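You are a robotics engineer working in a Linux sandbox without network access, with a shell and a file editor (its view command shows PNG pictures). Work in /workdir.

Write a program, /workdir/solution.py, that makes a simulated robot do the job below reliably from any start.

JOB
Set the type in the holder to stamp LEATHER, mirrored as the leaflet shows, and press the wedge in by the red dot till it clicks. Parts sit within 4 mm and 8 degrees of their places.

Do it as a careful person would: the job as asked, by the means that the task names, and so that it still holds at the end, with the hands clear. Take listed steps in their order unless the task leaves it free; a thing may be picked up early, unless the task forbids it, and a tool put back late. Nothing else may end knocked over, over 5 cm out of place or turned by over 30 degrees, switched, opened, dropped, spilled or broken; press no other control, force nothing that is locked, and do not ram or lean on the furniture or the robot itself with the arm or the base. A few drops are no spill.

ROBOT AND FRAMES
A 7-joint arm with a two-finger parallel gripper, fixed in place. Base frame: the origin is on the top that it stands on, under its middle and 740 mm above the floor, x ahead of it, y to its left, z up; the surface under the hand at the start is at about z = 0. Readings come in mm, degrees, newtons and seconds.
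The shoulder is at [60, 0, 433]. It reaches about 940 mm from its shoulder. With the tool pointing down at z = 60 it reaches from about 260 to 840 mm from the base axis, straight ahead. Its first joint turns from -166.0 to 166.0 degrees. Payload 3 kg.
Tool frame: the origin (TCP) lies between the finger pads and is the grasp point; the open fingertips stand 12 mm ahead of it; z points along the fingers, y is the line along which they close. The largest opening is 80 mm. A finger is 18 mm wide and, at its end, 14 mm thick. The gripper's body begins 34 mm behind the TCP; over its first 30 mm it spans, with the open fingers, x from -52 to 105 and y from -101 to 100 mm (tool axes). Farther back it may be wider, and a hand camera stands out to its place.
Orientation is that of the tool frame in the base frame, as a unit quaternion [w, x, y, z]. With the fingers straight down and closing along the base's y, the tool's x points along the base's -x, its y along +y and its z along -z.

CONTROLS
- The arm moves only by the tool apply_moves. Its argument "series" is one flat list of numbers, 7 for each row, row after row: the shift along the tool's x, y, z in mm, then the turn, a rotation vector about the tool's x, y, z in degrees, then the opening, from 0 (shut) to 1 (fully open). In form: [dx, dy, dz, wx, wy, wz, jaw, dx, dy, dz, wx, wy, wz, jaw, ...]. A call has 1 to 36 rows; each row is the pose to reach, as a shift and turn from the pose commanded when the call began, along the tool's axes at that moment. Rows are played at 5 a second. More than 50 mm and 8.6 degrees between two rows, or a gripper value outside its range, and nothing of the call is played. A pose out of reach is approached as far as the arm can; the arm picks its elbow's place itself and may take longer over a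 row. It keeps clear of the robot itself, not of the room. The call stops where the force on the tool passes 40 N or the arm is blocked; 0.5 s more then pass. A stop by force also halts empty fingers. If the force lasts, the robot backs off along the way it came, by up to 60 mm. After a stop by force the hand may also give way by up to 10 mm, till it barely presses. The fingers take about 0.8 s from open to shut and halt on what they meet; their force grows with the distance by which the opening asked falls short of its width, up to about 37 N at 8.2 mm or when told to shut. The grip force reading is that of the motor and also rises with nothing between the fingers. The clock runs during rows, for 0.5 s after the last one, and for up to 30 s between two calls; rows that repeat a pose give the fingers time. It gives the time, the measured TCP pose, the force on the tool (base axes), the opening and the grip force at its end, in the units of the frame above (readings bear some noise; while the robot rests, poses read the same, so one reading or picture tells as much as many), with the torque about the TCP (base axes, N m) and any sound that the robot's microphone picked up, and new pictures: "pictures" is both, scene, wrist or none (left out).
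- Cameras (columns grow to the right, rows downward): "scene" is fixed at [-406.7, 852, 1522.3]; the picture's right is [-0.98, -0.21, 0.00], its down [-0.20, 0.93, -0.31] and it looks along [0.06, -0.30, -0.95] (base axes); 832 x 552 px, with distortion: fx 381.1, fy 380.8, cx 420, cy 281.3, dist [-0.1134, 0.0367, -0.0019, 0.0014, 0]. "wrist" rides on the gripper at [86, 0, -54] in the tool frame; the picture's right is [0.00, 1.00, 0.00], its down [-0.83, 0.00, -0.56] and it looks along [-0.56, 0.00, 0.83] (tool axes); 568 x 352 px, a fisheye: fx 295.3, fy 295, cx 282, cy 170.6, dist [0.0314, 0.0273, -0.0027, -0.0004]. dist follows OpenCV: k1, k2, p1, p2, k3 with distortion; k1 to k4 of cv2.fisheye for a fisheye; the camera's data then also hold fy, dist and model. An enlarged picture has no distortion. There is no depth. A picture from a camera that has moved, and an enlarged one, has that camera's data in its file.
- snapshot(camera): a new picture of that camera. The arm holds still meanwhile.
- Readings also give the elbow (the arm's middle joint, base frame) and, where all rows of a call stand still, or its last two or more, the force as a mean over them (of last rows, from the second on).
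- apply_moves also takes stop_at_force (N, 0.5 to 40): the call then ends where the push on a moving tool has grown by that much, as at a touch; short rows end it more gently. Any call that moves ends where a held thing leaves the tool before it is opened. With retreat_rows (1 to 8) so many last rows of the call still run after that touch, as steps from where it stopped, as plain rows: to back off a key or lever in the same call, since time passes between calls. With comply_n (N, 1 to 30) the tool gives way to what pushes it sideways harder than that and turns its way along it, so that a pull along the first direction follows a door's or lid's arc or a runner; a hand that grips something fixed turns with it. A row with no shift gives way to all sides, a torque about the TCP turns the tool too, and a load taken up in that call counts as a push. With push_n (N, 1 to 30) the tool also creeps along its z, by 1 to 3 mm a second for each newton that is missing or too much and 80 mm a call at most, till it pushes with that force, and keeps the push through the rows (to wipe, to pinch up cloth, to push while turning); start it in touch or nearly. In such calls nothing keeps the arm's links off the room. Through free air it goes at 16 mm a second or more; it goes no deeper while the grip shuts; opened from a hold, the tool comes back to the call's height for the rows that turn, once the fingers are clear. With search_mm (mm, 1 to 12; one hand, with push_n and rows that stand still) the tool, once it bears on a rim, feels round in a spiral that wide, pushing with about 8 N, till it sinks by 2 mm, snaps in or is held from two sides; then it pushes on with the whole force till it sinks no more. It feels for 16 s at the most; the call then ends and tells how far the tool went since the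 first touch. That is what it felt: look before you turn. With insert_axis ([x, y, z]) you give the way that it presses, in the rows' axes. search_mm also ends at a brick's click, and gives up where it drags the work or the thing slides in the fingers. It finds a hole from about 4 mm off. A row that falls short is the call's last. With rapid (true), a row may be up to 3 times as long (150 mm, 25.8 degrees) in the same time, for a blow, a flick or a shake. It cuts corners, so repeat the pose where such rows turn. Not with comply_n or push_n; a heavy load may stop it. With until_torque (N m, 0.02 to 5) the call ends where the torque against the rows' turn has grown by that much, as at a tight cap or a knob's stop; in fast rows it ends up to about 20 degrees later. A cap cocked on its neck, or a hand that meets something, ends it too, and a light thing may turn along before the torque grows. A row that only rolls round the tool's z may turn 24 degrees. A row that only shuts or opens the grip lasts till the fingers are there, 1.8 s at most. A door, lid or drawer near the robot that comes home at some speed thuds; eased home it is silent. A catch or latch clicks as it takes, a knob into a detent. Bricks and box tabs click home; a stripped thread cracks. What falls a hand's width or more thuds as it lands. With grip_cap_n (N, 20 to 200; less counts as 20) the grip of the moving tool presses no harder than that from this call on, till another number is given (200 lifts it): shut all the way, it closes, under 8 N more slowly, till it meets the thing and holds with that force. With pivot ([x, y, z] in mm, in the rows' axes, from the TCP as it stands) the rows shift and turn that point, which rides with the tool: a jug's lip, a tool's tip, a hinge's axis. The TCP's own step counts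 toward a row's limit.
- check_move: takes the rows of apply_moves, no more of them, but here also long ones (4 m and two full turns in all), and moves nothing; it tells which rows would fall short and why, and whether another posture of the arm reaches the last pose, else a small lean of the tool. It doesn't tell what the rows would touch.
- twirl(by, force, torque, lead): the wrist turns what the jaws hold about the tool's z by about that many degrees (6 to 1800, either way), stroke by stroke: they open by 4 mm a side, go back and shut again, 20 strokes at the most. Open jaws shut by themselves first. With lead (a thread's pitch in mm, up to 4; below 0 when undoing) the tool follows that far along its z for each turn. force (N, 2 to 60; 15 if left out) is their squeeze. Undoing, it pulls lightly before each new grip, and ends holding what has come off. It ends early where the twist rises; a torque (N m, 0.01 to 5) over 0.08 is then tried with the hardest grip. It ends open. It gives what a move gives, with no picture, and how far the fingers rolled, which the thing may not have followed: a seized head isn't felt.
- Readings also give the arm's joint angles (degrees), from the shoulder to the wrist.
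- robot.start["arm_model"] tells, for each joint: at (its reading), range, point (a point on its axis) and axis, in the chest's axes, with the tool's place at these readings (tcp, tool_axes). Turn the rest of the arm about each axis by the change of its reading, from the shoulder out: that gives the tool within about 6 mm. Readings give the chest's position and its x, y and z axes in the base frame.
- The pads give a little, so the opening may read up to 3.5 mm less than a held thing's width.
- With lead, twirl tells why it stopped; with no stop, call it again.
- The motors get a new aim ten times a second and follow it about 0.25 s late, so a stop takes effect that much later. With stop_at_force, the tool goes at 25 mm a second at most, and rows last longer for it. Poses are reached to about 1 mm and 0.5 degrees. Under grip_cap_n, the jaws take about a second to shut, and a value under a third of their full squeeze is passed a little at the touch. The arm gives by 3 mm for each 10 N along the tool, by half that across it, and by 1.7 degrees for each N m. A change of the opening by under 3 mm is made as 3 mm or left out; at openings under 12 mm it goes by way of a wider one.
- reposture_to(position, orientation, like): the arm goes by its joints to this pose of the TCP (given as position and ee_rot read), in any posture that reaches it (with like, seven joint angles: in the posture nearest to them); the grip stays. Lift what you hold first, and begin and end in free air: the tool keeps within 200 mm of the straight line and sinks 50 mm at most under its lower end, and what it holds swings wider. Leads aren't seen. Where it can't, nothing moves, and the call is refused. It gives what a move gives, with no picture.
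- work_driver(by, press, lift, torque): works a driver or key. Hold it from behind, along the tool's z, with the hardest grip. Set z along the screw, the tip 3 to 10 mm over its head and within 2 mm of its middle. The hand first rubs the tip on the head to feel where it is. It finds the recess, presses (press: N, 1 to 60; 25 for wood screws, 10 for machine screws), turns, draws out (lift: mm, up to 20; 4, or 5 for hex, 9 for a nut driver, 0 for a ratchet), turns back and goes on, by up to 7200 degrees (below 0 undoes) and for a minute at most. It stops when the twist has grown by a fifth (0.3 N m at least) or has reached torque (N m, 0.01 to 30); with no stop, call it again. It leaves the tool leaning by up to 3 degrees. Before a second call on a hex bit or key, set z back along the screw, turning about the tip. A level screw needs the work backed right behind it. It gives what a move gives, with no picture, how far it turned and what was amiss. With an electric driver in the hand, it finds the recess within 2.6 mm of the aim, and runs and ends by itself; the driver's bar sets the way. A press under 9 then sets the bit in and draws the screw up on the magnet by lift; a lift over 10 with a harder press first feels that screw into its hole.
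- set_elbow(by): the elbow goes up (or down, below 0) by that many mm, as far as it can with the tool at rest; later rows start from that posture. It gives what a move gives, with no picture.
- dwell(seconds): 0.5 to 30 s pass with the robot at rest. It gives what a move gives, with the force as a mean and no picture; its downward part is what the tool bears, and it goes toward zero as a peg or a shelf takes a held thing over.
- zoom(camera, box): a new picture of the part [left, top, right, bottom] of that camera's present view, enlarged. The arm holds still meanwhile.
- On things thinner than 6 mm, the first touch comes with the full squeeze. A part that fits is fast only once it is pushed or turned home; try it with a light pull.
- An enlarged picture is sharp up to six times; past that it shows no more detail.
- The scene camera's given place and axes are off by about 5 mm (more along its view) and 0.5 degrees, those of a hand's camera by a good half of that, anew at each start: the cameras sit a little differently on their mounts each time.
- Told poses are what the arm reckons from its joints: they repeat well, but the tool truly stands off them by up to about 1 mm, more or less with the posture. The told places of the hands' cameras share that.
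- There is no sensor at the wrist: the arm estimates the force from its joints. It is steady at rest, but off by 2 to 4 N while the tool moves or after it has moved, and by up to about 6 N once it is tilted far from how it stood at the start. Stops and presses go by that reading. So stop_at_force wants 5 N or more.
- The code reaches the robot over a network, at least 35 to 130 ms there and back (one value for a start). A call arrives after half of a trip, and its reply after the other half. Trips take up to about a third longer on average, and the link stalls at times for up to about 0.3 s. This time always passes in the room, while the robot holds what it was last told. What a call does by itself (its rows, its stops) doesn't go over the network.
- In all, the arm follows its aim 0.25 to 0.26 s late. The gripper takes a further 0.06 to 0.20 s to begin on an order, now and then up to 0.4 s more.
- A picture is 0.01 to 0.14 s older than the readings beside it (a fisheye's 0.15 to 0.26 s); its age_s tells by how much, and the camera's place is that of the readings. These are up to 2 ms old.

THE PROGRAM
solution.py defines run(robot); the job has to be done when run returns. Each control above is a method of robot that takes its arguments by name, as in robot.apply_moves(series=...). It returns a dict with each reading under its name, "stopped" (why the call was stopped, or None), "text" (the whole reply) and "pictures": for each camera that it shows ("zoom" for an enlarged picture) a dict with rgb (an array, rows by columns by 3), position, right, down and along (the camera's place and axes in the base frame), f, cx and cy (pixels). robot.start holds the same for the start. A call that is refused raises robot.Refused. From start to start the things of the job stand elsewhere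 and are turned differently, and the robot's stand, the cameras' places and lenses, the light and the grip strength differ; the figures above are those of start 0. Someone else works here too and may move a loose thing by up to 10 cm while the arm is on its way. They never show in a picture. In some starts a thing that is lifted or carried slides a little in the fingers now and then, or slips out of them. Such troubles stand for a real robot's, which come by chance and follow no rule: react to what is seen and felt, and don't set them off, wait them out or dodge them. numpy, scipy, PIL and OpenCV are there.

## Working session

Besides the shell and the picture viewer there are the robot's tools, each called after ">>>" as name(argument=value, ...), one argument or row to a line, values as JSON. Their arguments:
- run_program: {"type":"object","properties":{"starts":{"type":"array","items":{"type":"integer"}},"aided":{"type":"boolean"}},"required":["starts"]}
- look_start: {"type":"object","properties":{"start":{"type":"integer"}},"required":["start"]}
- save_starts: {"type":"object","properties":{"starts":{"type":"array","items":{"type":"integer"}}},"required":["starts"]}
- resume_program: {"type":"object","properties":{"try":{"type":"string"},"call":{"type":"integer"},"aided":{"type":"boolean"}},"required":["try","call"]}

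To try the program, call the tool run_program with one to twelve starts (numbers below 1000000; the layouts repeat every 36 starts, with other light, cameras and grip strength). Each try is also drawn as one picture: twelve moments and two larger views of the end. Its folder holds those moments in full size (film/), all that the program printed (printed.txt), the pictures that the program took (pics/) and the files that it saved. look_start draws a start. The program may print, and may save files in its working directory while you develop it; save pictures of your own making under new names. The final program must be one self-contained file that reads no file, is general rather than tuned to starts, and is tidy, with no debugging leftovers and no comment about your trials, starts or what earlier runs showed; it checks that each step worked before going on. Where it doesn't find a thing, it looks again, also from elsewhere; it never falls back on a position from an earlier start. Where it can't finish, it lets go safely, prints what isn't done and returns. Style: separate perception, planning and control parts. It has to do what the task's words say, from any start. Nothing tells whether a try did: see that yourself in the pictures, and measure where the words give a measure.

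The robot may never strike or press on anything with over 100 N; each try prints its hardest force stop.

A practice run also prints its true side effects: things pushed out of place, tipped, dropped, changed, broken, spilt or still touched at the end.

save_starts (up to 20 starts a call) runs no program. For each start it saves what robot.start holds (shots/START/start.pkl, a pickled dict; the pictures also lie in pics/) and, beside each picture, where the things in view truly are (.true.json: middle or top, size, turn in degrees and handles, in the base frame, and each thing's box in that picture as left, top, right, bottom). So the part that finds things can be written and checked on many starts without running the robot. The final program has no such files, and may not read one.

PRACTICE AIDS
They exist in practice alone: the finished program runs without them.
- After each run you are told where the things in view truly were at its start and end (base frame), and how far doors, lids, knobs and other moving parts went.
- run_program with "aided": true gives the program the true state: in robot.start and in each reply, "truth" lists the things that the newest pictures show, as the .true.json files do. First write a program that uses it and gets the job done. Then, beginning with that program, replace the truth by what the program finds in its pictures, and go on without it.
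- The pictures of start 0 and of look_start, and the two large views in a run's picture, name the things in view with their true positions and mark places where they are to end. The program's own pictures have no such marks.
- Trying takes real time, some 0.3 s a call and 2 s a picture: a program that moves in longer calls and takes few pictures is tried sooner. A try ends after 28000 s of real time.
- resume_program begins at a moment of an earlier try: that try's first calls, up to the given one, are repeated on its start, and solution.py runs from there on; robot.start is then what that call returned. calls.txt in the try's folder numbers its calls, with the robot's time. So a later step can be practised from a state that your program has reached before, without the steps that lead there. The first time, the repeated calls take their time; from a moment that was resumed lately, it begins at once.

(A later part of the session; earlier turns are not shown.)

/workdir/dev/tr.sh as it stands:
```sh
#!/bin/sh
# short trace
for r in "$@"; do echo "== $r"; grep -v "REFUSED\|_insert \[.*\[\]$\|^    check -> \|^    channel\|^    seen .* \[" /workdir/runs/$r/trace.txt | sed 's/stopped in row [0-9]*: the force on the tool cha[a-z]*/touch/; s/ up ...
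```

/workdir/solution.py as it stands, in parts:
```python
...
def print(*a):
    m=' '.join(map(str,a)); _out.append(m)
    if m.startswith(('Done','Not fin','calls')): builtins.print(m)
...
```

```bash
cd /workdir && cat src/30_control.py; cat dev/tap.py
```

```text
# ======================================================================================
# Control
# ======================================================================================

class Arm:
    """Moves, grip and pictures. A move that does not end as asked raises a Setback."""

    ROW_TURN = 7.0
    MOST_ROWS = 36

    def __init__(self, robot):
        self.robot, self.reading = robot, robot.start
        self.commanded, self.opening = self.pose, FULL_OPENING
        self.held_width, self.clicked, self.at_rest = None, False, True
        self.mount, self.white = np.eye(4), 0.0
        self.first_views = {camera: View(picture) for camera, picture in robot.start["pictures"].items()}
        self.camera_in_tool = inverse(self.pose) @ self.first_views["wrist"].told

    @property
    def pose(self):
        return pose(Rotation.from_quat(np.roll(self.reading["ee_rot"], -1)).as_matrix(), self.reading["position"])

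    @property
    def joints(self):
        return np.array(self.reading["joint angles"], float)

    @property
    def width(self):
        return self.reading["gripper_width"]

    def _call(self, control, **arguments):
        try:
            self.reading = getattr(self.robot, control)(**arguments)
        except self.robot.Refused as refusal:
            raise Refusal(f"the robot refused a move: {refusal}") from refusal
        self.at_rest = control == "dwell"
        heard = [line for line in self.reading["text"].splitlines() if line.startswith("heard")]
        self.clicked |= any("snap" in line or "click" in line for line in heard)
        if self.held_width and (self.width < self.held_width - 8 or "left the tool" in self.reading["text"]):
            self.held_width, self.commanded = None, self.pose
            raise Slipped("the part slipped out of the fingers")
        return self.reading["stopped"]

    def _rows(self, target, step):
        way = to_vector(inverse(self.commanded) @ target)
        count = max(1, np.linalg.norm(way[:3]) / step, np.linalg.norm(way[3:]) / self.ROW_TURN)
        count = min(int(np.ceil(count)), self.MOST_ROWS)
        return [float(value) for row in range(1, count + 1)
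                for value in (*way * row / count, self.opening / FULL_OPENING)]

    def move(self, target, step=25.0, touch=None):
        """Go straight to the pose. With touch (N), stop at a contact and tell whether there was one."""
        start = self.commanded
        stopped = self._call("apply_moves", series=self._rows(target, step), **({"stop_at_force": touch} if touch else {}))
        if not stopped and ("out of reach" not in self.reading["text"] or max(gap_between(self.pose, target)) < 2):
            self.commanded = target
            return False
        self.commanded = self.pose
        if "on the row's line" in self.reading["text"]:
            way = to_vector(inverse(start) @ target)
            gone = to_vector(inverse(start) @ self.pose)[:3] @ way[:3] / max(way[:3] @ way[:3], 1e-6)
            self.commanded = start @ from_vector(way * np.clip(gone, 0, 1))
        if touch and stopped and "force" in stopped:
            return True
        raise self._failure(stopped or "a pose was out of reach")

    @staticmethod
    def _failure(reason):
        return (OutOfReach if "out of reach" in reason or "the robot's body" in reason else Bumped)(reason)

    def swing(self, target, joints):
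        """Go by the joints to the pose, in the posture nearest to the given one."""
        orientation = np.roll(Rotation.from_matrix(target[:3, :3]).as_quat(), 1)
        stopped = self._call("reposture_to", position=target[:3, 3].tolist(), orientation=orientation.tolist(),
                             like=joints.tolist())
        self.commanded = self.pose if stopped else target
        if stopped:
            raise self._failure(stopped)

    def set_opening(self, opening):
        if abs(opening - self.opening) > 0.5:
            self.opening, self.held_width = opening, None
            self._call("apply_moves", series=[0.0] * 6 + [opening / FULL_OPENING] + [0.0] * 6 + [opening / FULL_OPENING])

    def grip(self):
        """Shut the fingers; tell whether something is between them."""
        self.set_opening(0.0)
        self.held_width = self.width if self.width > 8 else None
        return self.held_width is not None

    def settle(self):
        """Wait till the arm is at rest, so that the delayed pictures belong to the pose that is read."""
        if not self.at_rest:
            self._call("dwell", seconds=0.5)

    def _view(self, picture, camera):
        return View(picture, self.mount, self.white) if camera == "wrist" else View(picture)

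    def look(self, camera="wrist"):
        self.settle()
        return self._view(self.robot.snapshot(camera=camera)["pictures"][camera], camera)

    def zoom(self, points, camera="wrist"):
        """An enlarged picture of these points, or None if the camera does not face them."""
        self.settle()
        aim = copy.copy(self.first_views[camera])
        if camera == "wrist":
            aim.camera = self.pose @ self.camera_in_tool @ self.mount
        box = aim.box_around(points)
        return box and self._view(self.robot.zoom(camera=camera, box=box)["pictures"]["zoom"], camera)




import pickle,time,traceback,sys
np.set_printoptions(suppress=True,precision=1,linewidth=200)
import builtins
_out=[]
def print(*a):
    m=' '.join(map(str,a)); _out.append(m)
    if m.startswith(('Done','Not fin','calls')): builtins.print(m)
class Tap:
    def __init__(s,robot):
        s._r=robot; s.start=robot.start; s.Refused=robot.Refused; s.log=[]; s.last=robot.start; s.n=0
    def __getattr__(s,n):
        def f(**k):
            s.n+=1
            try: r=getattr(s._r,n)(**k)
            except s.Refused as e:
                print('     #%d REFUSED'%s.n,n,str(e)[:200],np.array(s.last['joint angles']),np.array(k.get('like',0)),np.array(k.get('position',0))); raise
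            if 'position' in r: s.last=r
            fr=[x.name for x in traceback.extract_stack()[:-1]]
            for c,p in (r.get('pictures') or {}).items():
                tr=r.get('truth') or []; tr=tr if isinstance(tr,list) else tr['things']
                p=dict(p); 
                s.log.append(dict(tag='/'.join(x for x in fr[-5:] if x not in('zoom','look','close_view','run','_step','<module>')),n=s.n,cam=c,pic=p,pos=s.last['position'],rot=s.last['ee_rot'],j=s.last['joint angles'],w=s.last['gripper_width'],truth=tr))
            if n in('apply_moves','reposture_to') and (r['stopped'] or 'heard' in r['text'] or 'reach' in r['text'] or ('_insert' in fr[-4:] and 'stop_at_force' in k) or 'press_wedge' in fr[-4:]):
                H=JOB.bench.holder if JOB.bench.holder is not None else np.eye(4)
                print('     #%d t=%.0f'%(s.n,r['t']),fr[-3],carry(inverse(H),r['position']),'F',np.array(r['ft_force'])@H[:3,:3],'w',r['gripper_width'],(r['stopped'] or '')[:44],[l[:70] for l in r['text'].splitlines() if l.startswith('heard') or 'reach' in l])
            return r
        return f
def desc(p):
    if not isinstance(p,Part): return str(p)
    return '%s%s%s'%(p.name[:5]+'~'*p.doubtful,p.centre.round().astype(int),(' up%s yaw%.0f'%(p.up.astype(int),heading(p.pose[:3,0 if p.upright else 2]))+(' lean%.0f'%np.degrees(np.arccos(min(1,p.pose[2,:3]@p.up))) if p.pose[2,:3]@p.up<.999 else '')) if p.measured else '?')
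def trace(cls,name,before=None,after=None):
    old=getattr(cls,name)
    def w(self,*a,**k):
        if before: print('#%d t=%.0f'%(TAP.n,TAP.last['t']),name,before(self,*a,**k))
        r=old(self,*a,**k)
        if after:
            m=after(self,r,*a)
            if m: print('   ',name,'->',m)
        return r
    setattr(cls,name,w)
_seen=set()
def news(self,r,*a):
    global _seen
    now=set(self.bench.loose); m=' '.join('+'+desc(p).replace(' up[0 0 1]','') for p in now-_seen)+' '+' '.join('-'+p.name[:5] for p in _seen-now); _seen=now
    return m.strip()
tl=lambda T:np.degrees(np.arctan2(T[2,0],-T[2,2]))
trace(Handler,'carry',lambda s,p,t:'%s %s tilt %.0f->%.0f cost %.1f to %s'%(desc(p),'LINE' if t.into_line else 'table',tl(t.pick.pose),tl(t.put.pose),t.cost,t.put.pose[:3,3]))
trace(Handler,'press_wedge',lambda s:'')
trace(Scout,'scan',None,news)
def truth_near(p):
    ts=[t for t in TAP.log[-1]['truth'] if 'centre' in t]
    if not ts: return ''
    t=min(ts,key=lambda t:np.linalg.norm(np.array(t['centre'])-p.centre))
    return ' TRUE '+str({k:v for k,v in t.items() if k not in('box','handles')})
trace(Scout,'examine',lambda s,p:desc(p),lambda s,r,p:news(s,r)+truth_near(p))
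trace(Scout,'search',lambda s,n:n)
trace(Scout,'look_over',lambda s,p,side=0:p)
trace(Scout,'check',None,lambda s,r,p:(_seen.discard(p),_seen.add(r),_seen.discard(r),'%s moved %s'%(desc(r),r.centre-p.centre))[-1])
trace(Scout,'read_line',None,lambda s,r:'%s of %d'%(sorted(r),len(s.bench.line)))
trace(Handler,'unload',lambda s:'')
trace(Scout,'calibrate',None,lambda s,r:'holder %s %.1f leaflet %s %.0f mount %s t=%.0f'%(s.bench.holder[:2,3],heading(s.bench.holder[:3,0]),carry(s.bench.leaflet,(0,96.5,0))[:2],heading(s.bench.leaflet[:3,0]),to_vector(s.arm.mount),TAP.last['t']))
trace(Scout,'face',None,lambda s,r,*a:'' if r else 'NO VIEW')
_ar=as_read; _co=channel_offset
def as_read(view,expected):
    r=_ar(view,expected)
    if 'insert' in sys._getframe(1).f_code.co_name: print('    seen',expected.name,None if r is None else to_vector(inverse(expected.pose)@r.pose)[[0,1,5]])
    return r
def channel_offset(*a):
    r=_co(*a); print('    channel',r and round(r,2)); return r
_run=run; _Job=Job
def Job(robot):
    global JOB
    JOB=_Job(robot); return JOB
def run(robot):
    global TAP
    TAP=Tap(robot); t0=time.process_time(); _seen.clear(); _out.clear()
    try: _run(TAP)
    finally:
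        print('calls',TAP.n,'pics',len(TAP.log),'t',TAP.last['t'],'cpu %.0f'%(time.process_time()-t0),'setbacks',sum(m.startswith('Trying') for m in _out),'slips',sum('slipped' in m for m in _out),'refusals',sum('REFUSED' in m for m in _out))
        open('trace.txt','w').write('\n'.join(_out)+'\n')
        for e in TAP.log: e['pic']['rgb']=cv2.imencode('.png',e['pic']['rgb'])[1]
        pickle.dump(dict(log=TAP.log,mount=JOB.arm.mount,white=JOB.arm.white,holder=JOB.bench.holder,leaflet=JOB.bench.leaflet,loose=[vars(p) for p in JOB.bench.loose],line=[vars(p) for p in JOB.bench.line],table_points=JOB.bench.table_points,failed=JOB.planner.failed,start={k:v for k,v in robot.start.items() if k in('arm_model','chest position')}),open('log.pkl','wb'))
```

```bash
cd /workdir && cat src/40_job.py
```

```text
# ======================================================================================
# The job
# ======================================================================================

class Scout:
    """Takes the hand camera where it has to look, and keeps what is known of the bench up to date."""

    STATIONS = ((-290, -30), (0, -30), (290, -30))
    FAR_STATIONS = ((-220, 130), (220, 130), (0, 90), (-220, -190), (220, -190), (0, -170), (-430, 0), (430, 0))

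    def __init__(self, arm, planner):
        self.arm, self.planner, self.bench = arm, planner, planner.bench
        self.puzzles, self.searches = [], 0

    def _swing(self, joints, target=None):
        """Go by the joints to a posture. A way that the robot refuses is gone in halves, a short one straight."""
        arm = self.arm
        target = self.planner.chain.tools(joints)[0] if target is None else target
        try:
            arm.swing(target, joints)
        except Refusal:
            distance, angle = gap_between(arm.pose, target)
            if distance < 50 and angle < 15:
                arm.move(target)
            else:
                self._swing((arm.joints + joints) / 2)
                self._swing(joints, target)

    def travel(self, visit, load=None):
        """Go by free ways to the entry of a visit."""
        stops = self.planner.route(self.arm.joints, visit, self.arm.width, load)
        try:
            if stops is None:
                raise Setback("there is no free way")
            for joints in stops:
                self._swing(joints)
            self._swing(visit.joints, visit.entry)
        except Slipped:
            raise
        except Setback:
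            self.planner.failed.append(visit.pose)
            raise

    def face(self, target, yaws, tilts, distances):
        """Aim the hand camera at the target from the best pose that works; tell whether one did."""
        for _ in range(3):
            visit = self.planner.viewpoint(target, self.arm.joints, yaws, tilts, distances, self.arm.width)
            if visit is None:
                break
            try:
                self.travel(visit)
                return True
            except Bumped:
                raise
            except Setback:
                continue
        return False

    def _spot_holder(self, view, camera):
        for candidate in holder_candidates(view):
            close = self.arm.zoom(grid(candidate @ shift(z=PLATE_TOP), 120, 60, 60).reshape(-1, 3), camera)
            holder = close and holder_from_screws(close, find_screws(close, candidate, 18))
            if holder is not None:
                self.bench.holder = holder
                return True
        return False

    def find_holder(self):
        """Look from where the hand stands; then from higher up and nearer to the base, all round."""
        arm, shoulder = self.arm, self.planner.chain.shoulder
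        found = any(self._spot_holder(arm.first_views[camera], camera) for camera in ("wrist", "scene"))
        away, facing = arm.pose[:2, 3] - shoulder[:2], heading(-arm.pose[:3, 0])
        for reach, height in ((400, 335), (330, 400)):
            place = (*shoulder[:2] + away * min(1, reach / np.linalg.norm(away)), height)
            arm.move(pose(arm.commanded[:3, :3], place), step=40)
            for yaw in facing + np.array([90, 180, -90, 0]):
                if found:
                    return
                visit, = self.planner.visits(tool_pose(place, yaw), tool_pose(place, yaw), FULL_OPENING)
                if visit:
                    with contextlib.suppress(Setback):
                        self.travel(visit)
                found = any(self._spot_holder(arm.look(camera), camera) for camera in ("wrist", "scene"))
        if not found:
            raise GiveUp("the holder was not found")

    def find_leaflet(self):
        """Look over the holder at either side of it; the first time, the holder's place is checked on the way."""
        bench, checked = self.bench, self.bench.leaflet is not None
        for along, side in itertools.product((0, -150, 150), (0, 180)):
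            frame = bench.holder @ turn("z", side)
            yaws = heading(frame[:3, 0]) + np.array([90, 55, 125, 10, 170])
            if not self.face(carry(frame, (along, 90, 0)), yaws, (0, 12, 25), (480, 420)):
                continue
            view = self.arm.look()
            checked = checked or self._spot_holder(view, "wrist")
            leaflet = find_leaflet(view, bench.holder, side)
            if checked and leaflet is not None:
                bench.leaflet = leaflet
                bench.table_points += [*carry(bench.holder, [(x, y, 0) for x in (-290, 290) for y in (-30, 30)]),
                                       *carry(leaflet, [(-BOARD_HALF, 0, 0), (BOARD_HALF, 0, 0)])]
                self.arm.white += table_white(view, bench.holder)
                return
        raise GiveUp("the leaflet and the holder were not found together")

    def calibrate(self):
        """Learn how the hand camera sits, and the holder's exact pose, from its screws and its red dot."""
        bench, sightings, red = self.bench, [], np.zeros(2)
        first = heading(bench.holder[:2, 3] - self.planner.chain.shoulder[:2])
        for distance, yaw in itertools.product((200, 260), first + np.array([-90, 0, 90, 180])):
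            if distance > 200 and len(sightings) >= 4:
                break
            if self.face(carry(bench.holder, (0, 0, PLATE_TOP)), (yaw, yaw + 25, yaw - 25), (0, 15, -15, 30), (distance,)):
                view = self.arm.zoom(carry(bench.holder, SCREWS * (1.2, 1.5, 1)))
                screws = find_screws(view, bench.holder, 12)
                if holder_from_screws(view, screws) is not None:
                    sightings.append((view, screws))
                red += [dot_area(view, bench.holder @ turn("z", side)) for side in (0, 180)]
        if len(sightings) < 2 or abs(red[0] - red[1]) < 50:
            raise GiveUp("the holder's screws and its red dot could not be seen well enough")
        self.arm.mount, holder = calibrate(sightings, bench.holder)
        bench.holder = holder @ turn("z", 180 * red.argmax())

    def close_view(self, part):
        return self.arm.zoom(part.centre + box_corners((-18, -18, -12), (18, 18, 12)))

    def scan(self):
        """Forget the loose parts that are gone from what the hand camera now sees, and read the new ones."""
        arm, bench, view = self.arm, self.bench, self.arm.look()

        def seen(part):
            return in_sight(view, part.centre, bench, arm.pose, arm.width)

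        bench.loose = earlier = [part for part in bench.loose if not seen(part) or part.measured and shows(view, part)]
        for _ in range(30):
            rough = next(filter(seen, unexplained(view, bench)), None)
            if rough is None:
                break
            shifted = next((part for part in bench.loose if part in earlier and apart(part, rough) < 20), None)
            if shifted:
                bench.swap(shifted, None)
                continue
            close = rough.name != WEDGE and self.close_view(rough)
            part = bench.swap(None, close and identify([close], rough, bench) or rough)
            if part.measured:
                bench.table_points.append(part.centre)

    def look_over(self, place, side=0):
        """Scan the table round a place from high up."""
        facing = heading(place - self.planner.chain.shoulder) + side
        if self.face((*place[:2], 0), facing + np.array([0, 40, -40, 90, -90, 180]), (15, 30, 0), (380, 300)):
            self.scan()

    def survey(self):
        """Find the loose parts on both sides of the holder and before it."""
        for station in self.STATIONS:
            self.look_over(carry(self.bench.holder, (*station, 0)))

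    def search(self, name):
        """Look at one more part of the table for a missing part; in the second round, from another side."""
        stations = self.STATIONS + self.FAR_STATIONS
        side, number = divmod(self.searches, len(stations))
        if side > 1:
            raise GiveUp(f"the {name} was not found")
        self.searches += 1
        self.look_over(carry(self.bench.holder, (*stations[number], 0)), 90 + 180 * side)

    def _doubts(self, part):
        """How often a look at this place has left a doubt."""
        return sum(apart(part, puzzle) < 15 for puzzle in self.puzzles)

    def puzzling(self, part):
        """Whether it is of no use to examine this part once more."""
        return not part.measured and self._doubts(part) >= 4

    def examine(self, rough):
        """Look at a roughly known part from one side after another, till it is clear what it is and how it lies."""
        bench, views, part = self.bench, [], None
        first = heading(rough.centre - self.planner.chain.shoulder) + 50 * len(self.puzzles)
        for yaw in first + np.array([0, 100, -110, 180, 50, -55]):
            if not self.face(rough.centre, (yaw, yaw + 25, yaw - 25), (0, -15, 15, 30), (160, 220)):
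                continue
            if not views:
                self.scan()
                nearest = min(bench.loose, key=lambda other: apart(other, rough), default=None)
                if nearest is None or apart(nearest, rough) > 25:
                    return
                rough = bench.swap(nearest, unmeasured(nearest.name, nearest.centre))
            views += filter(None, [self.close_view(rough)])
            part = identify(views, rough, bench) if len(views) > 1 else None
            if part and not part.doubtful:
                bench.table_points.append(bench.swap(rough, part).centre)
                return
        self.puzzles.append(rough)
        if part:
            bench.swap(rough, part)

    def check(self, part):
        """The part as it is now seen from close by; if it is not as it was known, it has to be examined anew."""
        bench = self.bench
        self.scan()
        known = min(bench.loose, key=lambda other: apart(other, part), default=None)
        if known is None or apart(known, part) > 12:
            raise Setback(f"the {part.name} is no longer where it was")
        view, others = self.close_view(part), [other for other in bench.loose + bench.line if other is not known]
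        seen = view and part.upright and as_read(view, part)
        hard_to_see = part.doubtful or self._doubts(part) >= 2
        if not seen and known is part and (hard_to_see or view and as_block(view, part, bench, others)):
            seen = part
        if not seen or not same_way(seen, part):
            self.puzzles.append(part)
            bench.swap(known, unmeasured(part.name, known.centre))
            raise Setback(f"the {part.name} does not lie as it did")
        return bench.swap(known, seen)

    def read_line(self):
        """Which places of the line are seen to hold the right part, the right way round."""
        bench, right = self.bench, set()
        middle, along = carry(bench.holder, (0, 0, RAIL_TOP)), heading(bench.holder[:3, 0])
        for yaws in ((90, -90, 45), (180, 0, 135), (-90, -45, -135)):
            if not self.face(middle, along + np.array(yaws), (25, 15, 0), (230, 300)):
                continue
            view = self.arm.zoom(carry(bench.holder, SCREWS * (1.1, 1.5, 1)))
            holder = holder_by_screws(view, bench.holder)
            right |= {index for index in set(range(len(LINE))) - right
                      if stands_in_line(view, set_part(holder, index), bench, 3.5)}
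            if right >= set(range(len(bench.line))):
                break
        return right

    def review_holder(self, strict=False):
        """Learn afresh what stands in the line and what else lies on the holder.

        Unless strict, a letter that was set and cannot be read counts as hidden if a later one still stands.
        A wedge that has failed to click does not count till it has been set anew.
        """
        bench = self.bench
        right = {index for index in self.read_line() if index < max(len(bench.line), LINE.index(WEDGE))}
        hidden = range(0 if strict else max(right & set(range(len(bench.line))), default=0))
        count = next(index for index in itertools.count() if index not in right and index not in hidden)
        bench.line = [set_part(bench.holder, index) for index in range(count)]
        bench.loose = [part for part in bench.loose if all(apart(part, other) > 9 for other in bench.line)]
        self.scan()


class Handler:
    """Picks parts up, sets them down or into the line, and presses the wedge home."""

    def __init__(self, scout):
        self.scout, self.arm, self.planner, self.bench = scout, scout.arm, scout.planner, scout.bench
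        self.taken = None

    def carry(self, part, transfer):
        part = self._pick(part, transfer)
        self._deliver(part, transfer.grasp, transfer.put, transfer.into_line)

    def unload(self):
        """Set down at a free spot what a failed transfer has left in the hand."""
        part, grasp = self.taken
        puts = self.planner.table_visits(part, grasp, self.planner.rests(part, part.up))
        if not puts:
            raise GiveUp(f"there is no place for the {part.name}")
        self._deliver(part, grasp, min(puts, key=lambda put: put.cost), False)

    def _deliver(self, part, grasp, put, into_line):
        load = part.moved(inverse(grasp.hold))
        self.scout.travel(put, load)
        (self._insert if into_line else self._set_down)(load, put)

    def _pick(self, part, transfer):
        arm, planner, grasp = self.arm, self.planner, transfer.grasp
        arm.set_opening(transfer.opening)
        self.scout.travel(transfer.pick)
        try:
            part = self.scout.check(part)
        except Setback:
            planner.failed.append(transfer.pick.pose)
            raise
        tool = part.pose @ grasp.approach
        pick, = planner.visits(tool, planner.entry_over(tool), transfer.opening, [part])
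        if pick is None:
            raise Setback(f"the way to the {part.name} is no longer free")
        arm.move(pick.entry)
        arm.move(pick.pose, step=5, touch=10)
        gripped = gap_between(arm.pose, pick.pose)[0] < 2.5 and arm.grip()
        if not gripped or (transfer.into_line and not -4 < arm.width - grasp.width < 2.5):
            self.bench.swap(part, unmeasured(part.name, part.centre))
            planner.failed.append(pick.pose)
            arm.set_opening(transfer.opening)
            arm.move(pick.entry)
            raise Setback(f"the {part.name} was not gripped as planned")
        self.bench.swap(part, None)
        self.taken = part, grasp
        arm.move(pick.entry, step=15)
        return part

    def _let_go(self, entry):
        self.arm.set_opening(self.arm.width + 10)
        self.arm.move(entry, step=12)

    def _set_down(self, load, put):
        arm = self.arm
        if not arm.move(shift(z=8) @ put.pose, step=5, touch=8):
            arm.move(shift(z=-5) @ put.pose, step=1.5, touch=5)
        part = load.moved(put.pose @ load.pose)
        self.bench.swap(None, part if part.upright and part.name in GLYPHS else unmeasured(part.name, part.centre))
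        self._let_go(put.entry)

    def _sight_insertion(self, load):
        """The holder and the held part as one picture shows them, so that the camera's errors cancel out."""
        arm, bench = self.arm, self.bench
        expected = load.moved(arm.pose @ load.pose)
        along = carry(inverse(bench.holder) @ arm.pose, (10, 0, 0))[0]
        stretch = bench.holder @ shift(np.clip(along, -52, 52), 0, RAIL_TOP)
        view = arm.zoom(np.r_[expected.corners, carry(stretch, box_corners((-16, -25, 0), (16, 25, 0)))])
        held = as_read(view, expected) or as_block(view, expected, bench)
        if held is None:
            raise Setback(f"the {load.name} has shifted in the fingers")
        offset = channel_offset(view, stretch)
        if offset is None:
            offset = (held.centre - expected.centre) @ bench.holder[:3, 1]
        return bench.holder @ shift(y=offset), held

    def _insert(self, load, put):
        """Lower the part into the channel short of its place, slide it up to the line, and check it."""
        arm, bench, index = self.arm, self.bench, len(self.bench.line)
        holder, held = self._sight_insertion(load)
        planned = carry(inverse(holder) @ put.pose @ inverse(arm.pose) @ held.pose, (0, 0, 1))

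        def tool_at(along, across, rise):
            change = (place_in_line(index) + along - planned[0], across - planned[1], rise)
            return shift(*holder[:3, :3] @ change) @ put.pose

        short = -1.0 if load.name == WEDGE else -5.0
        highest_edge = load.moved(put.pose @ load.pose).corners[::2, 2].max()
        arm.move(tool_at(short, 0, 0) @ shift(z=-36))
        for across in (0, 0.8, -0.8, 1.6, -1.6, 2.4, -2.4):
            if arm.move(tool_at(short, across, 13), step=5, touch=10):
                raise Setback(f"the {load.name} met something over the channel")
            arm.move(tool_at(short, across, -3), step=1.5, touch=8)
            rise = arm.pose[2, 3] - put.pose[2, 3]
            if rise < min(4.5, RAIL_TOP - 1.5 - highest_edge):
                break
            arm.move(tool_at(short, across, 13))
        else:
            raise Setback(f"the {load.name} did not go into the channel")
        if load.name != WEDGE:
            arm.move(tool_at(short, across, rise + 1))
            arm.move(tool_at(3.5, across, rise + 1), step=1, touch=6)
        self._let_go(arm.commanded @ shift(z=-38))
        expected = set_part(holder, index)
        view = self.scout.close_view(expected)
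        bench.line.append(set_part(bench.holder, index))
        if not (view and stands_in_line(view, expected, bench, 3.0)):
            self.scout.review_holder()

    def press_wedge(self):
        """Press the wedge down with the shut fingertips till it clicks."""
        arm, visit = self.arm, self.planner.press_visit()
        if visit is None:
            raise GiveUp("the wedge cannot be reached for pressing")
        arm.set_opening(0.0)
        self.scout.travel(visit)
        for force in (24, 36):
            if not arm.clicked:
                arm.move(shift(z=8) @ visit.pose, step=5, touch=10)
                arm.move(shift(z=-14) @ visit.pose, step=0.8, touch=force)
        arm.move(visit.entry)
        if not arm.clicked:
            self.bench.swap(None, unmeasured(WEDGE, self.bench.line.pop().centre))
            raise Setback("the wedge did not click")

    def rise(self):
        """Draw back a hand that is low, so that it is clear of what lies about."""
        if self.arm.pose[2, 3] < 75:
            with contextlib.suppress(Bumped, OutOfReach, Refusal):
                self.arm.move(self.arm.commanded @ shift(z=-45))


class Job:
    """Decides what is to be done next, and recovers from setbacks."""

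    MOST_STEPS = 90
    MOST_BUMPS = 4

    def __init__(self, robot):
        self.arm, self.bench = Arm(robot), Bench()
        self.planner = Planner(Chain(robot.start), self.bench)
        self.scout = Scout(self.arm, self.planner)
        self.handler = Handler(self.scout)
        self.homes, self.bumps, self.mishap = {}, 0, None
        self.holder_known, self.letters_read = True, False

    def run(self):
        self.scout.find_holder()
        self.scout.find_leaflet()
        self.scout.calibrate()
        self.scout.survey()
        for _ in range(self.MOST_STEPS):
            try:
                self.handler.rise()
                if not self._step():
                    return
            except Setback as setback:
                print(f"Trying again: {setback}.")
                if isinstance(setback, (Slipped, Bumped)):
                    self._note_mishap(setback)
        raise GiveUp("there were too many setbacks")

    def _step(self):
        """Do the next thing; tell whether there was one."""
        bench, index, clicked = self.bench, len(self.bench.line), self.arm.clicked
        wanted = LINE[index] if index < len(LINE) else None
        strays = [part for part in bench.loose if bench.ground(part.centre) and not self.scout.puzzling(part)]
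        if self.arm.held_width:
            self.handler.unload()
        elif self.mishap:
            self._recover()
        elif not self.holder_known and not clicked:
            self.scout.review_holder()
            self.holder_known, self.letters_read = True, False
        elif strays and not clicked and [(part.name, part.measured) for part in strays] != [(wanted, True)]:
            self._clear_away(sorted(strays, key=lambda part: (part.measured, -part.centre[2])))
        elif wanted in (WEDGE, None) and not self.letters_read and not clicked:
            self.scout.review_holder(strict=True)
            self.letters_read = len(bench.line) >= LINE.index(WEDGE)
        elif wanted and not clicked:
            self._fetch(wanted, index)
        elif not clicked:
            self.handler.press_wedge()
        else:
            home = next(filter(self._vacant, self.homes.values()), None)
            if home is None:
                return self._final_check()
            self._fetch(home.name, home)
        return True

    def _final_check(self):
        if len(self.scout.read_line()) < len(LINE):
            raise GiveUp("the wedge has clicked, but the line does not read right")
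        return False

    def _vacant(self, home):
        """Whether a spare letter that may have been disturbed is no longer about where it stood."""
        return not any(part.name == home.name and part.upright and apart(part, home) < 35
                       and gap_between(part.pose, home.pose)[1] < 22 for part in self.bench.loose)

    def _note_homes(self, parts):
        for part in parts:
            if part.upright and part.name not in (*LINE, UNREAD):
                self.homes.setdefault(part.name, part)

    def _fetch(self, name, goal):
        """Bring a part of this name a step nearer to the goal, or learn more of where it is."""
        alike = [part for part in self.bench.loose[::-1] if (part.name == WEDGE) == (name == WEDGE)]
        named = [part for part in alike if part.measured and part.name == name]
        vague = [part for part in alike if not part.measured and not self.scout.puzzling(part)]
        unread = [part for part in alike if part.measured and part.name == UNREAD]
        if vague and not named:
            return self.scout.examine(min(vague, key=lambda part: np.linalg.norm(part.centre - self.arm.pose[:3, 3])))
        if not named + unread:
            return self.scout.search(name)
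        self.scout.searches = 0
        choices = sorted(named or unread, key=lambda part: (not self.bench.ground(part.centre), not part.upright))
        for part in choices:
            transfer = self.planner.transfer(part, goal)
            if transfer:
                return self._carry(part, transfer)
        return self.planner.pardon() or self._free(choices[0], goal)

    def _free(self, part, goal):
        """For a part that is shut in, measure the leaflet anew and go closer to it; or clear its neighbours away."""
        if self.bench.berth == WIDE_BERTH:
            self.scout.find_leaflet()
            self.bench.berth = NARROW_BERTH
        else:
            self._clear_away(self.planner.blockers(part, goal), part.name)

    def _clear_away(self, parts, name="channel"):
        """Take the first of these parts that can be reached to a free spot."""
        for part in parts:
            if not part.measured and not self.scout.puzzling(part):
                return self.scout.examine(part)
            transfer = part.measured and (not part.upright and self.planner.transfer(part, 0) or self.planner.aside(part))
            if transfer:
                self._note_homes([part])
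                return self._carry(part, transfer)
        if not self.planner.pardon():
            raise GiveUp(f"the {name} cannot be reached")

    def _carry(self, part, transfer):
        if self.bench.ground(part.centre) and self.bench.line:
            self.holder_known = False
        self.handler.carry(part, transfer)
        self.bench.berth = WIDE_BERTH

    def _note_mishap(self, setback):
        place, bumped = self.arm.pose[:3, 3], isinstance(setback, Bumped)
        self._note_homes(part for part in self.bench.loose if np.linalg.norm((part.centre - place)[:2]) < 200)
        self.holder_known &= np.linalg.norm((place - self.bench.holder[:3, 3])[:2]) > 220
        self.mishap, self.bumps = (place, bumped), self.bumps + bumped
        if self.bumps > self.MOST_BUMPS:
            raise GiveUp("the arm keeps meeting things that it does not see")

    def _recover(self):
        """After a fall or a bump, look at all that it may have changed."""
        place, bumped = self.mishap
        if bumped:
            self.scout.find_leaflet()
        self.scout.look_over(place)
        self.mishap = None

    def withdraw(self):
        """Set down what is still held, and leave the hand clear of the work."""
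        with contextlib.suppress(Setback):
            if self.arm.held_width:
                while not self.arm.move(shift(z=-60) @ self.arm.commanded, step=4, touch=6):
                    pass
                self.arm.set_opening(self.arm.width + 10)
        with contextlib.suppress(Setback):
            self.handler.rise()

    def left_undone(self):
        tasks = [f"set the {name}" for name in LINE[len(self.bench.line):]]
        tasks += ["press the wedge home"] * (not self.arm.clicked)
        return tasks + [f"put the spare {home.name} back" for home in filter(self._vacant, self.homes.values())]


def run(robot):
    job = Job(robot)
    try:
        job.run()
        print("Done: the line is set for LEATHER, mirrored, and the wedge has clicked.")
    except (GiveUp, Setback) as reason:
        print(f"Not finished: {reason}. Left to do: {', '.join(job.left_undone()) or 'check the line'}.")
    job.withdraw()
```

```bash
cd /workdir && ls runs/033_start124; W=220 dev/tr.sh 033_start124 | tail -60; cat runs/033_start124/printed.txt; grep -n -i "stop" runs/033_start124/calls.txt | head -40
```

```text
calls.txt
film
film.png
log.pkl
pics
printed.txt
solution.py
trace.txt
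== 033_start124
 calibrate -> holder [324.7 195.7] -0.1 leaflet [307. 464.8] 6 mount [-0.4 0.7 7.1 0. 0.3 0.1] t=41
#24 t=41 look_over [ 34.7 166.4 0. ]
 scan -> +R[ 6 308 12] yaw120
#29 t=47 look_over [324.7 165.7 0. ]
 scan -> +L[ 25 371 12] yaw18 +E[188 285 12] yaw-19 +P[505 245 11] yaw5 +K[576 175 12] yaw-6 +E[487 190 11] yaw-65 +T[158 145 12] yaw103
#39 t=53 look_over [614.7 165.1 0. ]
 scan -> +H[746 235 12] yaw-120 +wedge[696 232 10]? +A[626 249 12] yaw146
#44 t=57 carry L[ 25 371 12] yaw18 LINE tilt -0->-0 cost 1.6 to [374.7 195.6 46.5]
#68 t=91 carry E[487 190 11] yaw-65 LINE tilt -0->-0 cost 1.6 to [362.2 195.6 46.5]
#89 t=120 carry A[626 249 12] yaw146 LINE tilt -0->-0 cost 2.6 to [348.7 195.7 46.5]
#111 t=150 carry T[158 145 12] yaw103 table tilt 36->36 cost 12.4 to [491.1 161.4 17.3]
 #124 t=171 _set_down [166.8 -34.2 17.5] F [ 1.2 -1.2 2.8] w 14.0 touch []
#127 t=175 carry T[490 165 11] yaw20 LINE tilt -0->-0 cost 1.3 to [332.2 195.7 46.5]
 scan -> +T[490 165 11] yaw20
#149 t=206 carry H[746 235 12] yaw-120 LINE tilt -0->-0 cost 1.9 to [317.7 195.7 46.5]
 scan -> +wedge[697 232 10]? -wedge
#172 t=237 carry E[188 285 12] yaw-19 table tilt -0->-0 cost 7.2 to [489.7 165.3 16.1]
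 #184 t=262 _set_down [165.1 -30.2 17.8] F [ 0.6 -0.1 0.5] w 12.9 touch []
#186 t=265 carry E[490 165 11] yaw-60 LINE tilt -0->-0 cost 1.7 to [302.2 195.8 46.5]
 scan -> +E[490 165 11] yaw-60
#208 t=293 carry R[ 6 308 12] yaw120 LINE tilt -0->-0 cost 2.6 to [288.7 195.8 46.5]
 #220 t=309 _swing [-141.5 84.2 106. ] F [1. 0.6 2.6] w 0.0 the held thing left the tool; the commanded []
Trying again: the part slipped out of the fingers.
#220 t=309 look_over [183.4 280.2 106. ]
 scan -> +R[170 292 12] yaw53
 read_line -> [0, 1, 2, 3, 4, 5] of 6
#228 t=317 carry R[170 292 12] yaw53 table tilt -0->-0 cost 9.1 to [489.7 165.3 22.4]
 #240 t=342 _set_down [165.4 -30.4 22.3] F [-0.6 0.3 1.9] w 17.3 touch []
#242 t=345 carry R[490 165 11] yaw-0 LINE tilt -0->-0 cost 1.8 to [288.7 195.8 46.5]
 scan -> +R[490 165 11] yaw-0
 read_line -> [0, 1, 2, 3, 4, 5, 6] of 7
#268 t=375 examine wedge[697 232 10]?
 scan -> +wedge[695 233 10]? -wedge
 examine -> +wedge[697 233 8] up[1 0 0] yaw169 -wedge
#278 t=392 carry wedge[697 233 8] up[1 0 0] yaw169 table tilt -35->55 cost 5.4 to [494.9 156.2 20. ]
 #292 t=418 _set_down [169.9 -39. 20.8] F [ 0.6 -1.1 2.8] w 17.2 touch []
#295 t=421 examine wedge[490 165 10]?
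 scan -> +wedge[490 167 10]?
 examine -> +wedge[488 167 10] yaw119 -wedge
#302 t=429 carry wedge[488 167 10] yaw119 LINE tilt -0->-0 cost 2.2 to [273.7 195.8 46.5]
 seen wedge None
#322 t=452 press_wedge 
 #323 t=454 press_wedge [-54. -0.8 87.6] F [ 0.7 -0.6 0.2] w 0.0 []
 #325 t=457 press_wedge [-53.3 -0.2 64.3] F [1.6 1. 1.9] w 0.0 []
 #326 t=460 press_wedge [-53.6 -0. 57.4] F [2. 1.2 1.5] w 4.5 stopped in row 14: the force on the tool pas ['heard: snap']
 #327 t=461 press_wedge [-53.9 -0.7 95.4] F [0.4 0.9 0.2] w 0.0 []
 read_line -> [0, 1, 2, 3, 4, 5, 6, 7] of 8
Done: the line is set for LEATHER, mirrored, and the wedge has clicked.
calls 330 pics 77 t 465.7 cpu 32 setbacks 1 slips 1 refusals 0
Done: the line is set for LEATHER, mirrored, and the wedge has clicked.
calls 330 pics 77 t 465.7 cpu 32 setbacks 1 slips 1 refusals 0
```

```bash
cd /workdir && cat dev/tr.sh; for s in 123 131; do echo == $s; grep -E "Trying|carry|calls|heard|Done" runs/033_start$s/trace.txt | cut -c1-200; done
```

```text
#!/bin/sh
# short trace
for r in "$@"; do echo "== $r"; grep -v "REFUSED\|_insert \[.*\[\]$\|^    check -> \|^    channel\|^    seen .* \[" /workdir/runs/$r/trace.txt | sed 's/stopped in row [0-9]*: the force on the tool cha[a-z]*/touch/; s/ up\[0 0 1\]//g; s/  */ /g' | cut -c1-${W:-210}; done
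== 123
#42 t=54 carry L[ 241 -145   12] up[0 0 1] yaw94 table tilt -0->-0 cost 9.0 to [ 308.4 -263.9   16.1]
#57 t=86 carry L[ 311 -261   11] up[0 0 1] yaw-40 LINE tilt -0->-0 cost 1.3 to [ 525.8 -155.5   46.5]
Trying again: the part slipped out of the fingers.
#83 t=116 carry L[ 305 -285    9] up[0 1 0] yaw-122 table tilt -0->-0 cost 13.1 to [ 326.  -275.8   14.2]
Trying again: the part slipped out of the fingers.
#113 t=160 carry unrea[ 329 -279    9] up[ 0 -1  0] yaw-176 table tilt -35->55 cost 6.9 to [ 335.3 -274.2   20. ]
     #123 t=188 _swing [-141.4 -124.8  151.1] F [-0.3  1.4 -2.4] w 0.0 the held thing left the tool; the commanded  ['heard: thud']
Trying again: the part slipped out of the fingers.
#149 t=242 carry L[ 408 -262    6] up[-1  0  0] yaw-172 table tilt -28->55 cost 6.4 to [ 337.  -271.8   22. ]
#166 t=280 carry L[ 327 -275   12] up[0 0 1] yaw-160 lean7 LINE tilt 7->-0 cost 2.5 to [ 525.8 -155.5   46.5]
#188 t=310 carry E[ 611 -212   11] up[0 0 1] yaw-105 LINE tilt -0->-0 cost 2.0 to [ 513.3 -155.6   46.5]
Trying again: the part slipped out of the fingers.
#206 t=332 carry E[ 596 -203   12] up[0 0 1] yaw-87 table tilt -0->-0 cost 5.7 to [ 326.  -275.8   16.1]
Trying again: the part slipped out of the fingers.
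#226 t=362 carry E[ 328 -280   12] up[0 0 1] yaw-59 LINE tilt -0->-0 cost 1.3 to [ 513.3 -155.6   46.5]
#247 t=390 carry A[ 656 -168   12] up[0 0 1] yaw178 LINE tilt -0->-0 cost 2.7 to [ 499.8 -155.6   46.5]
#269 t=422 carry T[ 315 -105   12] up[0 0 1] yaw140 LINE tilt -0->-0 cost 4.1 to [ 483.3 -155.6   46.5]
#291 t=460 carry H[ 841 -266   12] up[0 0 1] yaw-94 table tilt -20->-20 cost 9.9 to [ 324.2 -276.9   17. ]
#307 t=492 carry H[ 326 -276   11] up[0 0 1] yaw-60 LINE tilt -0->-0 cost 1.3 to [ 468.8 -155.6   46.5]
#328 t=521 carry E[300 -64  12] up[0 0 1] yaw-17 table tilt -0->-0 cost 8.5 to [ 326.  -275.8   16.1]
Trying again: the part slipped out of the fingers.
#348 t=552 carry E[ 327 -277   12] up[0 0 1] yaw-39 LINE tilt -0->-0 cost 1.2 to [ 453.3 -155.7   46.5]
Trying again: the part slipped out of the fingers.
#365 t=572 carry E[ 326 -277   12] up[0 0 1] yaw-40 LINE tilt -0->-0 cost 1.2 to [ 453.3 -155.7   46.5]
#386 t=600 carry R[ 169 -274   12] up[0 0 1] yaw-48 LINE tilt -0->-0 cost 2.3 to [ 439.8 -155.7   46.5]
#435 t=684 carry wedge[643  27   8] up[1 0 0] yaw-61 table tilt -35->55 cost 5.4 to [ 335.8 -272.3   20. ]
#462 t=736 carry wedge[ 327 -276   11] up[0 0 1] yaw20 LINE tilt -0->-0 cost 1.4 to [ 424.8 -155.7   46.5]
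     #485 t=776 press_wedge [-53.4  -0.5  57.7] F [0.  0.4 0.1] w 0.0 stopped in row 21: the force on the tool cha ['heard: snap']
Done: the line is set for LEATHER, mirrored, and the wedge has clicked.
calls 489 pics 138 t 779.8 cpu 117 setbacks 7 slips 7 refusals 1
== 131
#44 t=61 carry L[432  59  12] up[0 0 1] yaw52 LINE tilt -0->-0 cost 1.7 to [ 473.4 -127.8   46.5]
Trying again: the L was not gripped as planned.
#58 t=78 carry L[409 151  12] up[0 0 1] yaw52 table tilt -0->-0 cost 5.6 to [375.5 141.3  16.1]
#72 t=102 carry L[375 141  11] up[0 0 1] yaw20 LINE tilt -0->-0 cost 1.4 to [ 473.4 -127.8   46.5]
#95 t=134 carry E[373  39  12] up[0 0 1] yaw-49 LINE tilt -0->-0 cost 1.6 to [ 464.6 -118.9   46.5]
#116 t=159 carry A[ 654 -344   12] up[0 0 1] yaw79 LINE tilt -0->-0 cost 2.4 to [ 455.1 -109.3   46.5]
#138 t=187 carry T[486  10  12] up[0 0 1] yaw-64 table tilt -0->-0 cost 6.9 to [ 479.8 -283.4   16.1]
Trying again: the part slipped out of the fingers.
#170 t=229 carry T[ 506 -278    9] up[ 0 -1  0] yaw10 table tilt -35->55 cost 6.6 to [ 488.1 -288.1   20. ]
Trying again: the part slipped out of the fingers.
#204 t=318 carry T[ 489 -234    7] up[-1  0  0] yaw100 table tilt -0->-0 cost 11.1 to [ 479.8 -283.4   15. ]
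#238 t=408 carry T[ 480 -285    7] up[-1  0  0] yaw110 table tilt -28->55 cost 5.6 to [ 488.1 -290.3   22. ]
#254 t=447 carry T[ 481 -284   12] up[0 0 1] yaw140 lean7 LINE tilt -7->-0 cost 2.6 to [443.5 -97.6  46.5]
Trying again: the T did not go into the channel.
#295 t=501 carry T[ 480 -283   12] up[0 0 1] yaw-140 LINE tilt -0->-0 cost 1.8 to [443.5 -97.6  46.5]
Trying again: the part slipped out of the fingers.
#314 t=519 carry T[ 478 -238   12] up[0 0 1] yaw-117 LINE tilt -0->-0 cost 1.6 to [443.5 -97.6  46.5]
Trying again: the part slipped out of the fingers.
#341 t=549 carry unrea[ 447 -220    9] up[0 1 0] yaw49 table tilt -28->55 cost 6.9 to [ 487.6 -287.9   22. ]
Trying again: the part slipped out of the fingers.
#382 t=634 carry unrea[ 511 -332    6] up[1 0 0] yaw-105 table tilt -35->55 cost 5.4 to [ 501.7 -298.1   20. ]
#407 t=683 carry T[ 491 -295   12] up[0 0 1] yaw-20 LINE tilt -0->-0 cost 1.5 to [443.5 -97.6  46.5]
#428 t=710 carry H[ 690 -434   12] up[0 0 1] yaw-97 LINE tilt -0->-0 cost 1.9 to [433.3 -87.3  46.5]
#450 t=738 carry E[ 376 -243   12] up[0 0 1] yaw75 LINE tilt -0->-0 cost 2.5 to [422.3 -76.3  46.5]
#471 t=768 carry R[262 126  12] up[0 0 1] yaw73 LINE tilt -0->-0 cost 5.4 to [412.8 -66.7  46.5]
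#509 t=835 carry wedge[ 671 -301    8] up[1 0 0] yaw-101 table tilt -35->55 cost 5.1 to [ 489.7 -287.    20. ]
#533 t=875 carry wedge[ 480 -285   10] up[0 0 1] yaw159 LINE tilt -0->-0 cost 1.5 to [402.3 -56.1  46.5]
Trying again: the part slipped out of the fingers.
#560 t=904 carry wedge[ 480 -286   10] up[0 0 1] yaw158 LINE tilt -0->-0 cost 1.5 to [402.3 -56.1  46.5]
Trying again: the part slipped out of the fingers.
#587 t=933 carry wedge[ 479 -287   10] up[0 0 1] yaw157 LINE tilt -0->-0 cost 1.5 to [402.3 -56.1  46.5]
     #603 t=955 _insert [-52.2   0.8  46.5] F [-1.  -4.8 -1.2] w 17.0 stopped in row 10: the force on the tool cha ['heard: snap']
Done: the line is set for LEATHER, mirrored, and the wedge has clicked.
calls 610 pics 171 t 961.9 cpu 167 setbacks 9 slips 7 refusals 0
```

```bash
cd /workdir/dev && cat sub.py mk.sh && cat > unused.py <<'E'
import ast,re,sys,collections
s=open('/workdir/solution.py').read(); t=ast.parse(s)
use=collections.Counter()
for n in ast.walk(t):
    if isinstance(n,ast.Name) and isinstance(n.ctx,ast.Load): use[n.id]+=1
    if isinstance(n,ast.Attribute) and isinstance(n.ctx,ast.Load): use[n.attr]+=1
for n in ast.walk(t):
    names=[]
    if isinstance(n,(ast.FunctionDef,ast.ClassDef)): names=[n.name]
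    elif isinstance(n,(ast.Import,ast.ImportFrom)): names=[a.asname or a.name for a in n.names]
    elif isinstance(n,ast.Name) and isinstance(n.ctx,ast.Store): names=[n.id]
    elif isinstance(n,ast.Attribute) and isinstance(n.ctx,ast.Store): names=[n.attr]
    for x in names:
        if not use[x] and x!='_' and not x.startswith('__'): print('unused',x,n.lineno)
for f in ast.walk(t):
    if isinstance(f,ast.FunctionDef):
        loads={n.id for n in ast.walk(f) if isinstance(n,ast.Name) and isinstance(n.ctx,ast.Load)}
        st={n.id for n in ast.walk(f) if isinstance(n,ast.Name) and isinstance(n.ctx,ast.Store)}|{a.arg for a in f.args.args}
        for x in st-loads-{'_','self'}: print('local unused',f.name,x)
E
cd .. && cat src/*.py > solution.py && python3 dev/unused.py; grep -n -i -E "trial|start [0-9]|debug|todo|earlier run|layout" solution.py
```

```text
def sub(f,a,b):
    p='/workdir/src/'+f; s=open(p).read(); assert s.count(a)==1,(f,s.count(a),a[:60]); open(p,'w').write(s.replace(a,b))
def between(f,a,b,new):
    p='/workdir/src/'+f; s=open(p).read(); assert s.count(a)==1,(f,s.count(a),a[:60]); i=s.index(a); j=s.index(b,i+1) if b else len(s); open(p,'w').write(s[:i]+new+s[j:])
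#!/bin/sh
cd /workdir; cat src/*.py dev/tap.py $1 > solution.py; python3 -c "import ast;ast.parse(open('solution.py').read())"
```

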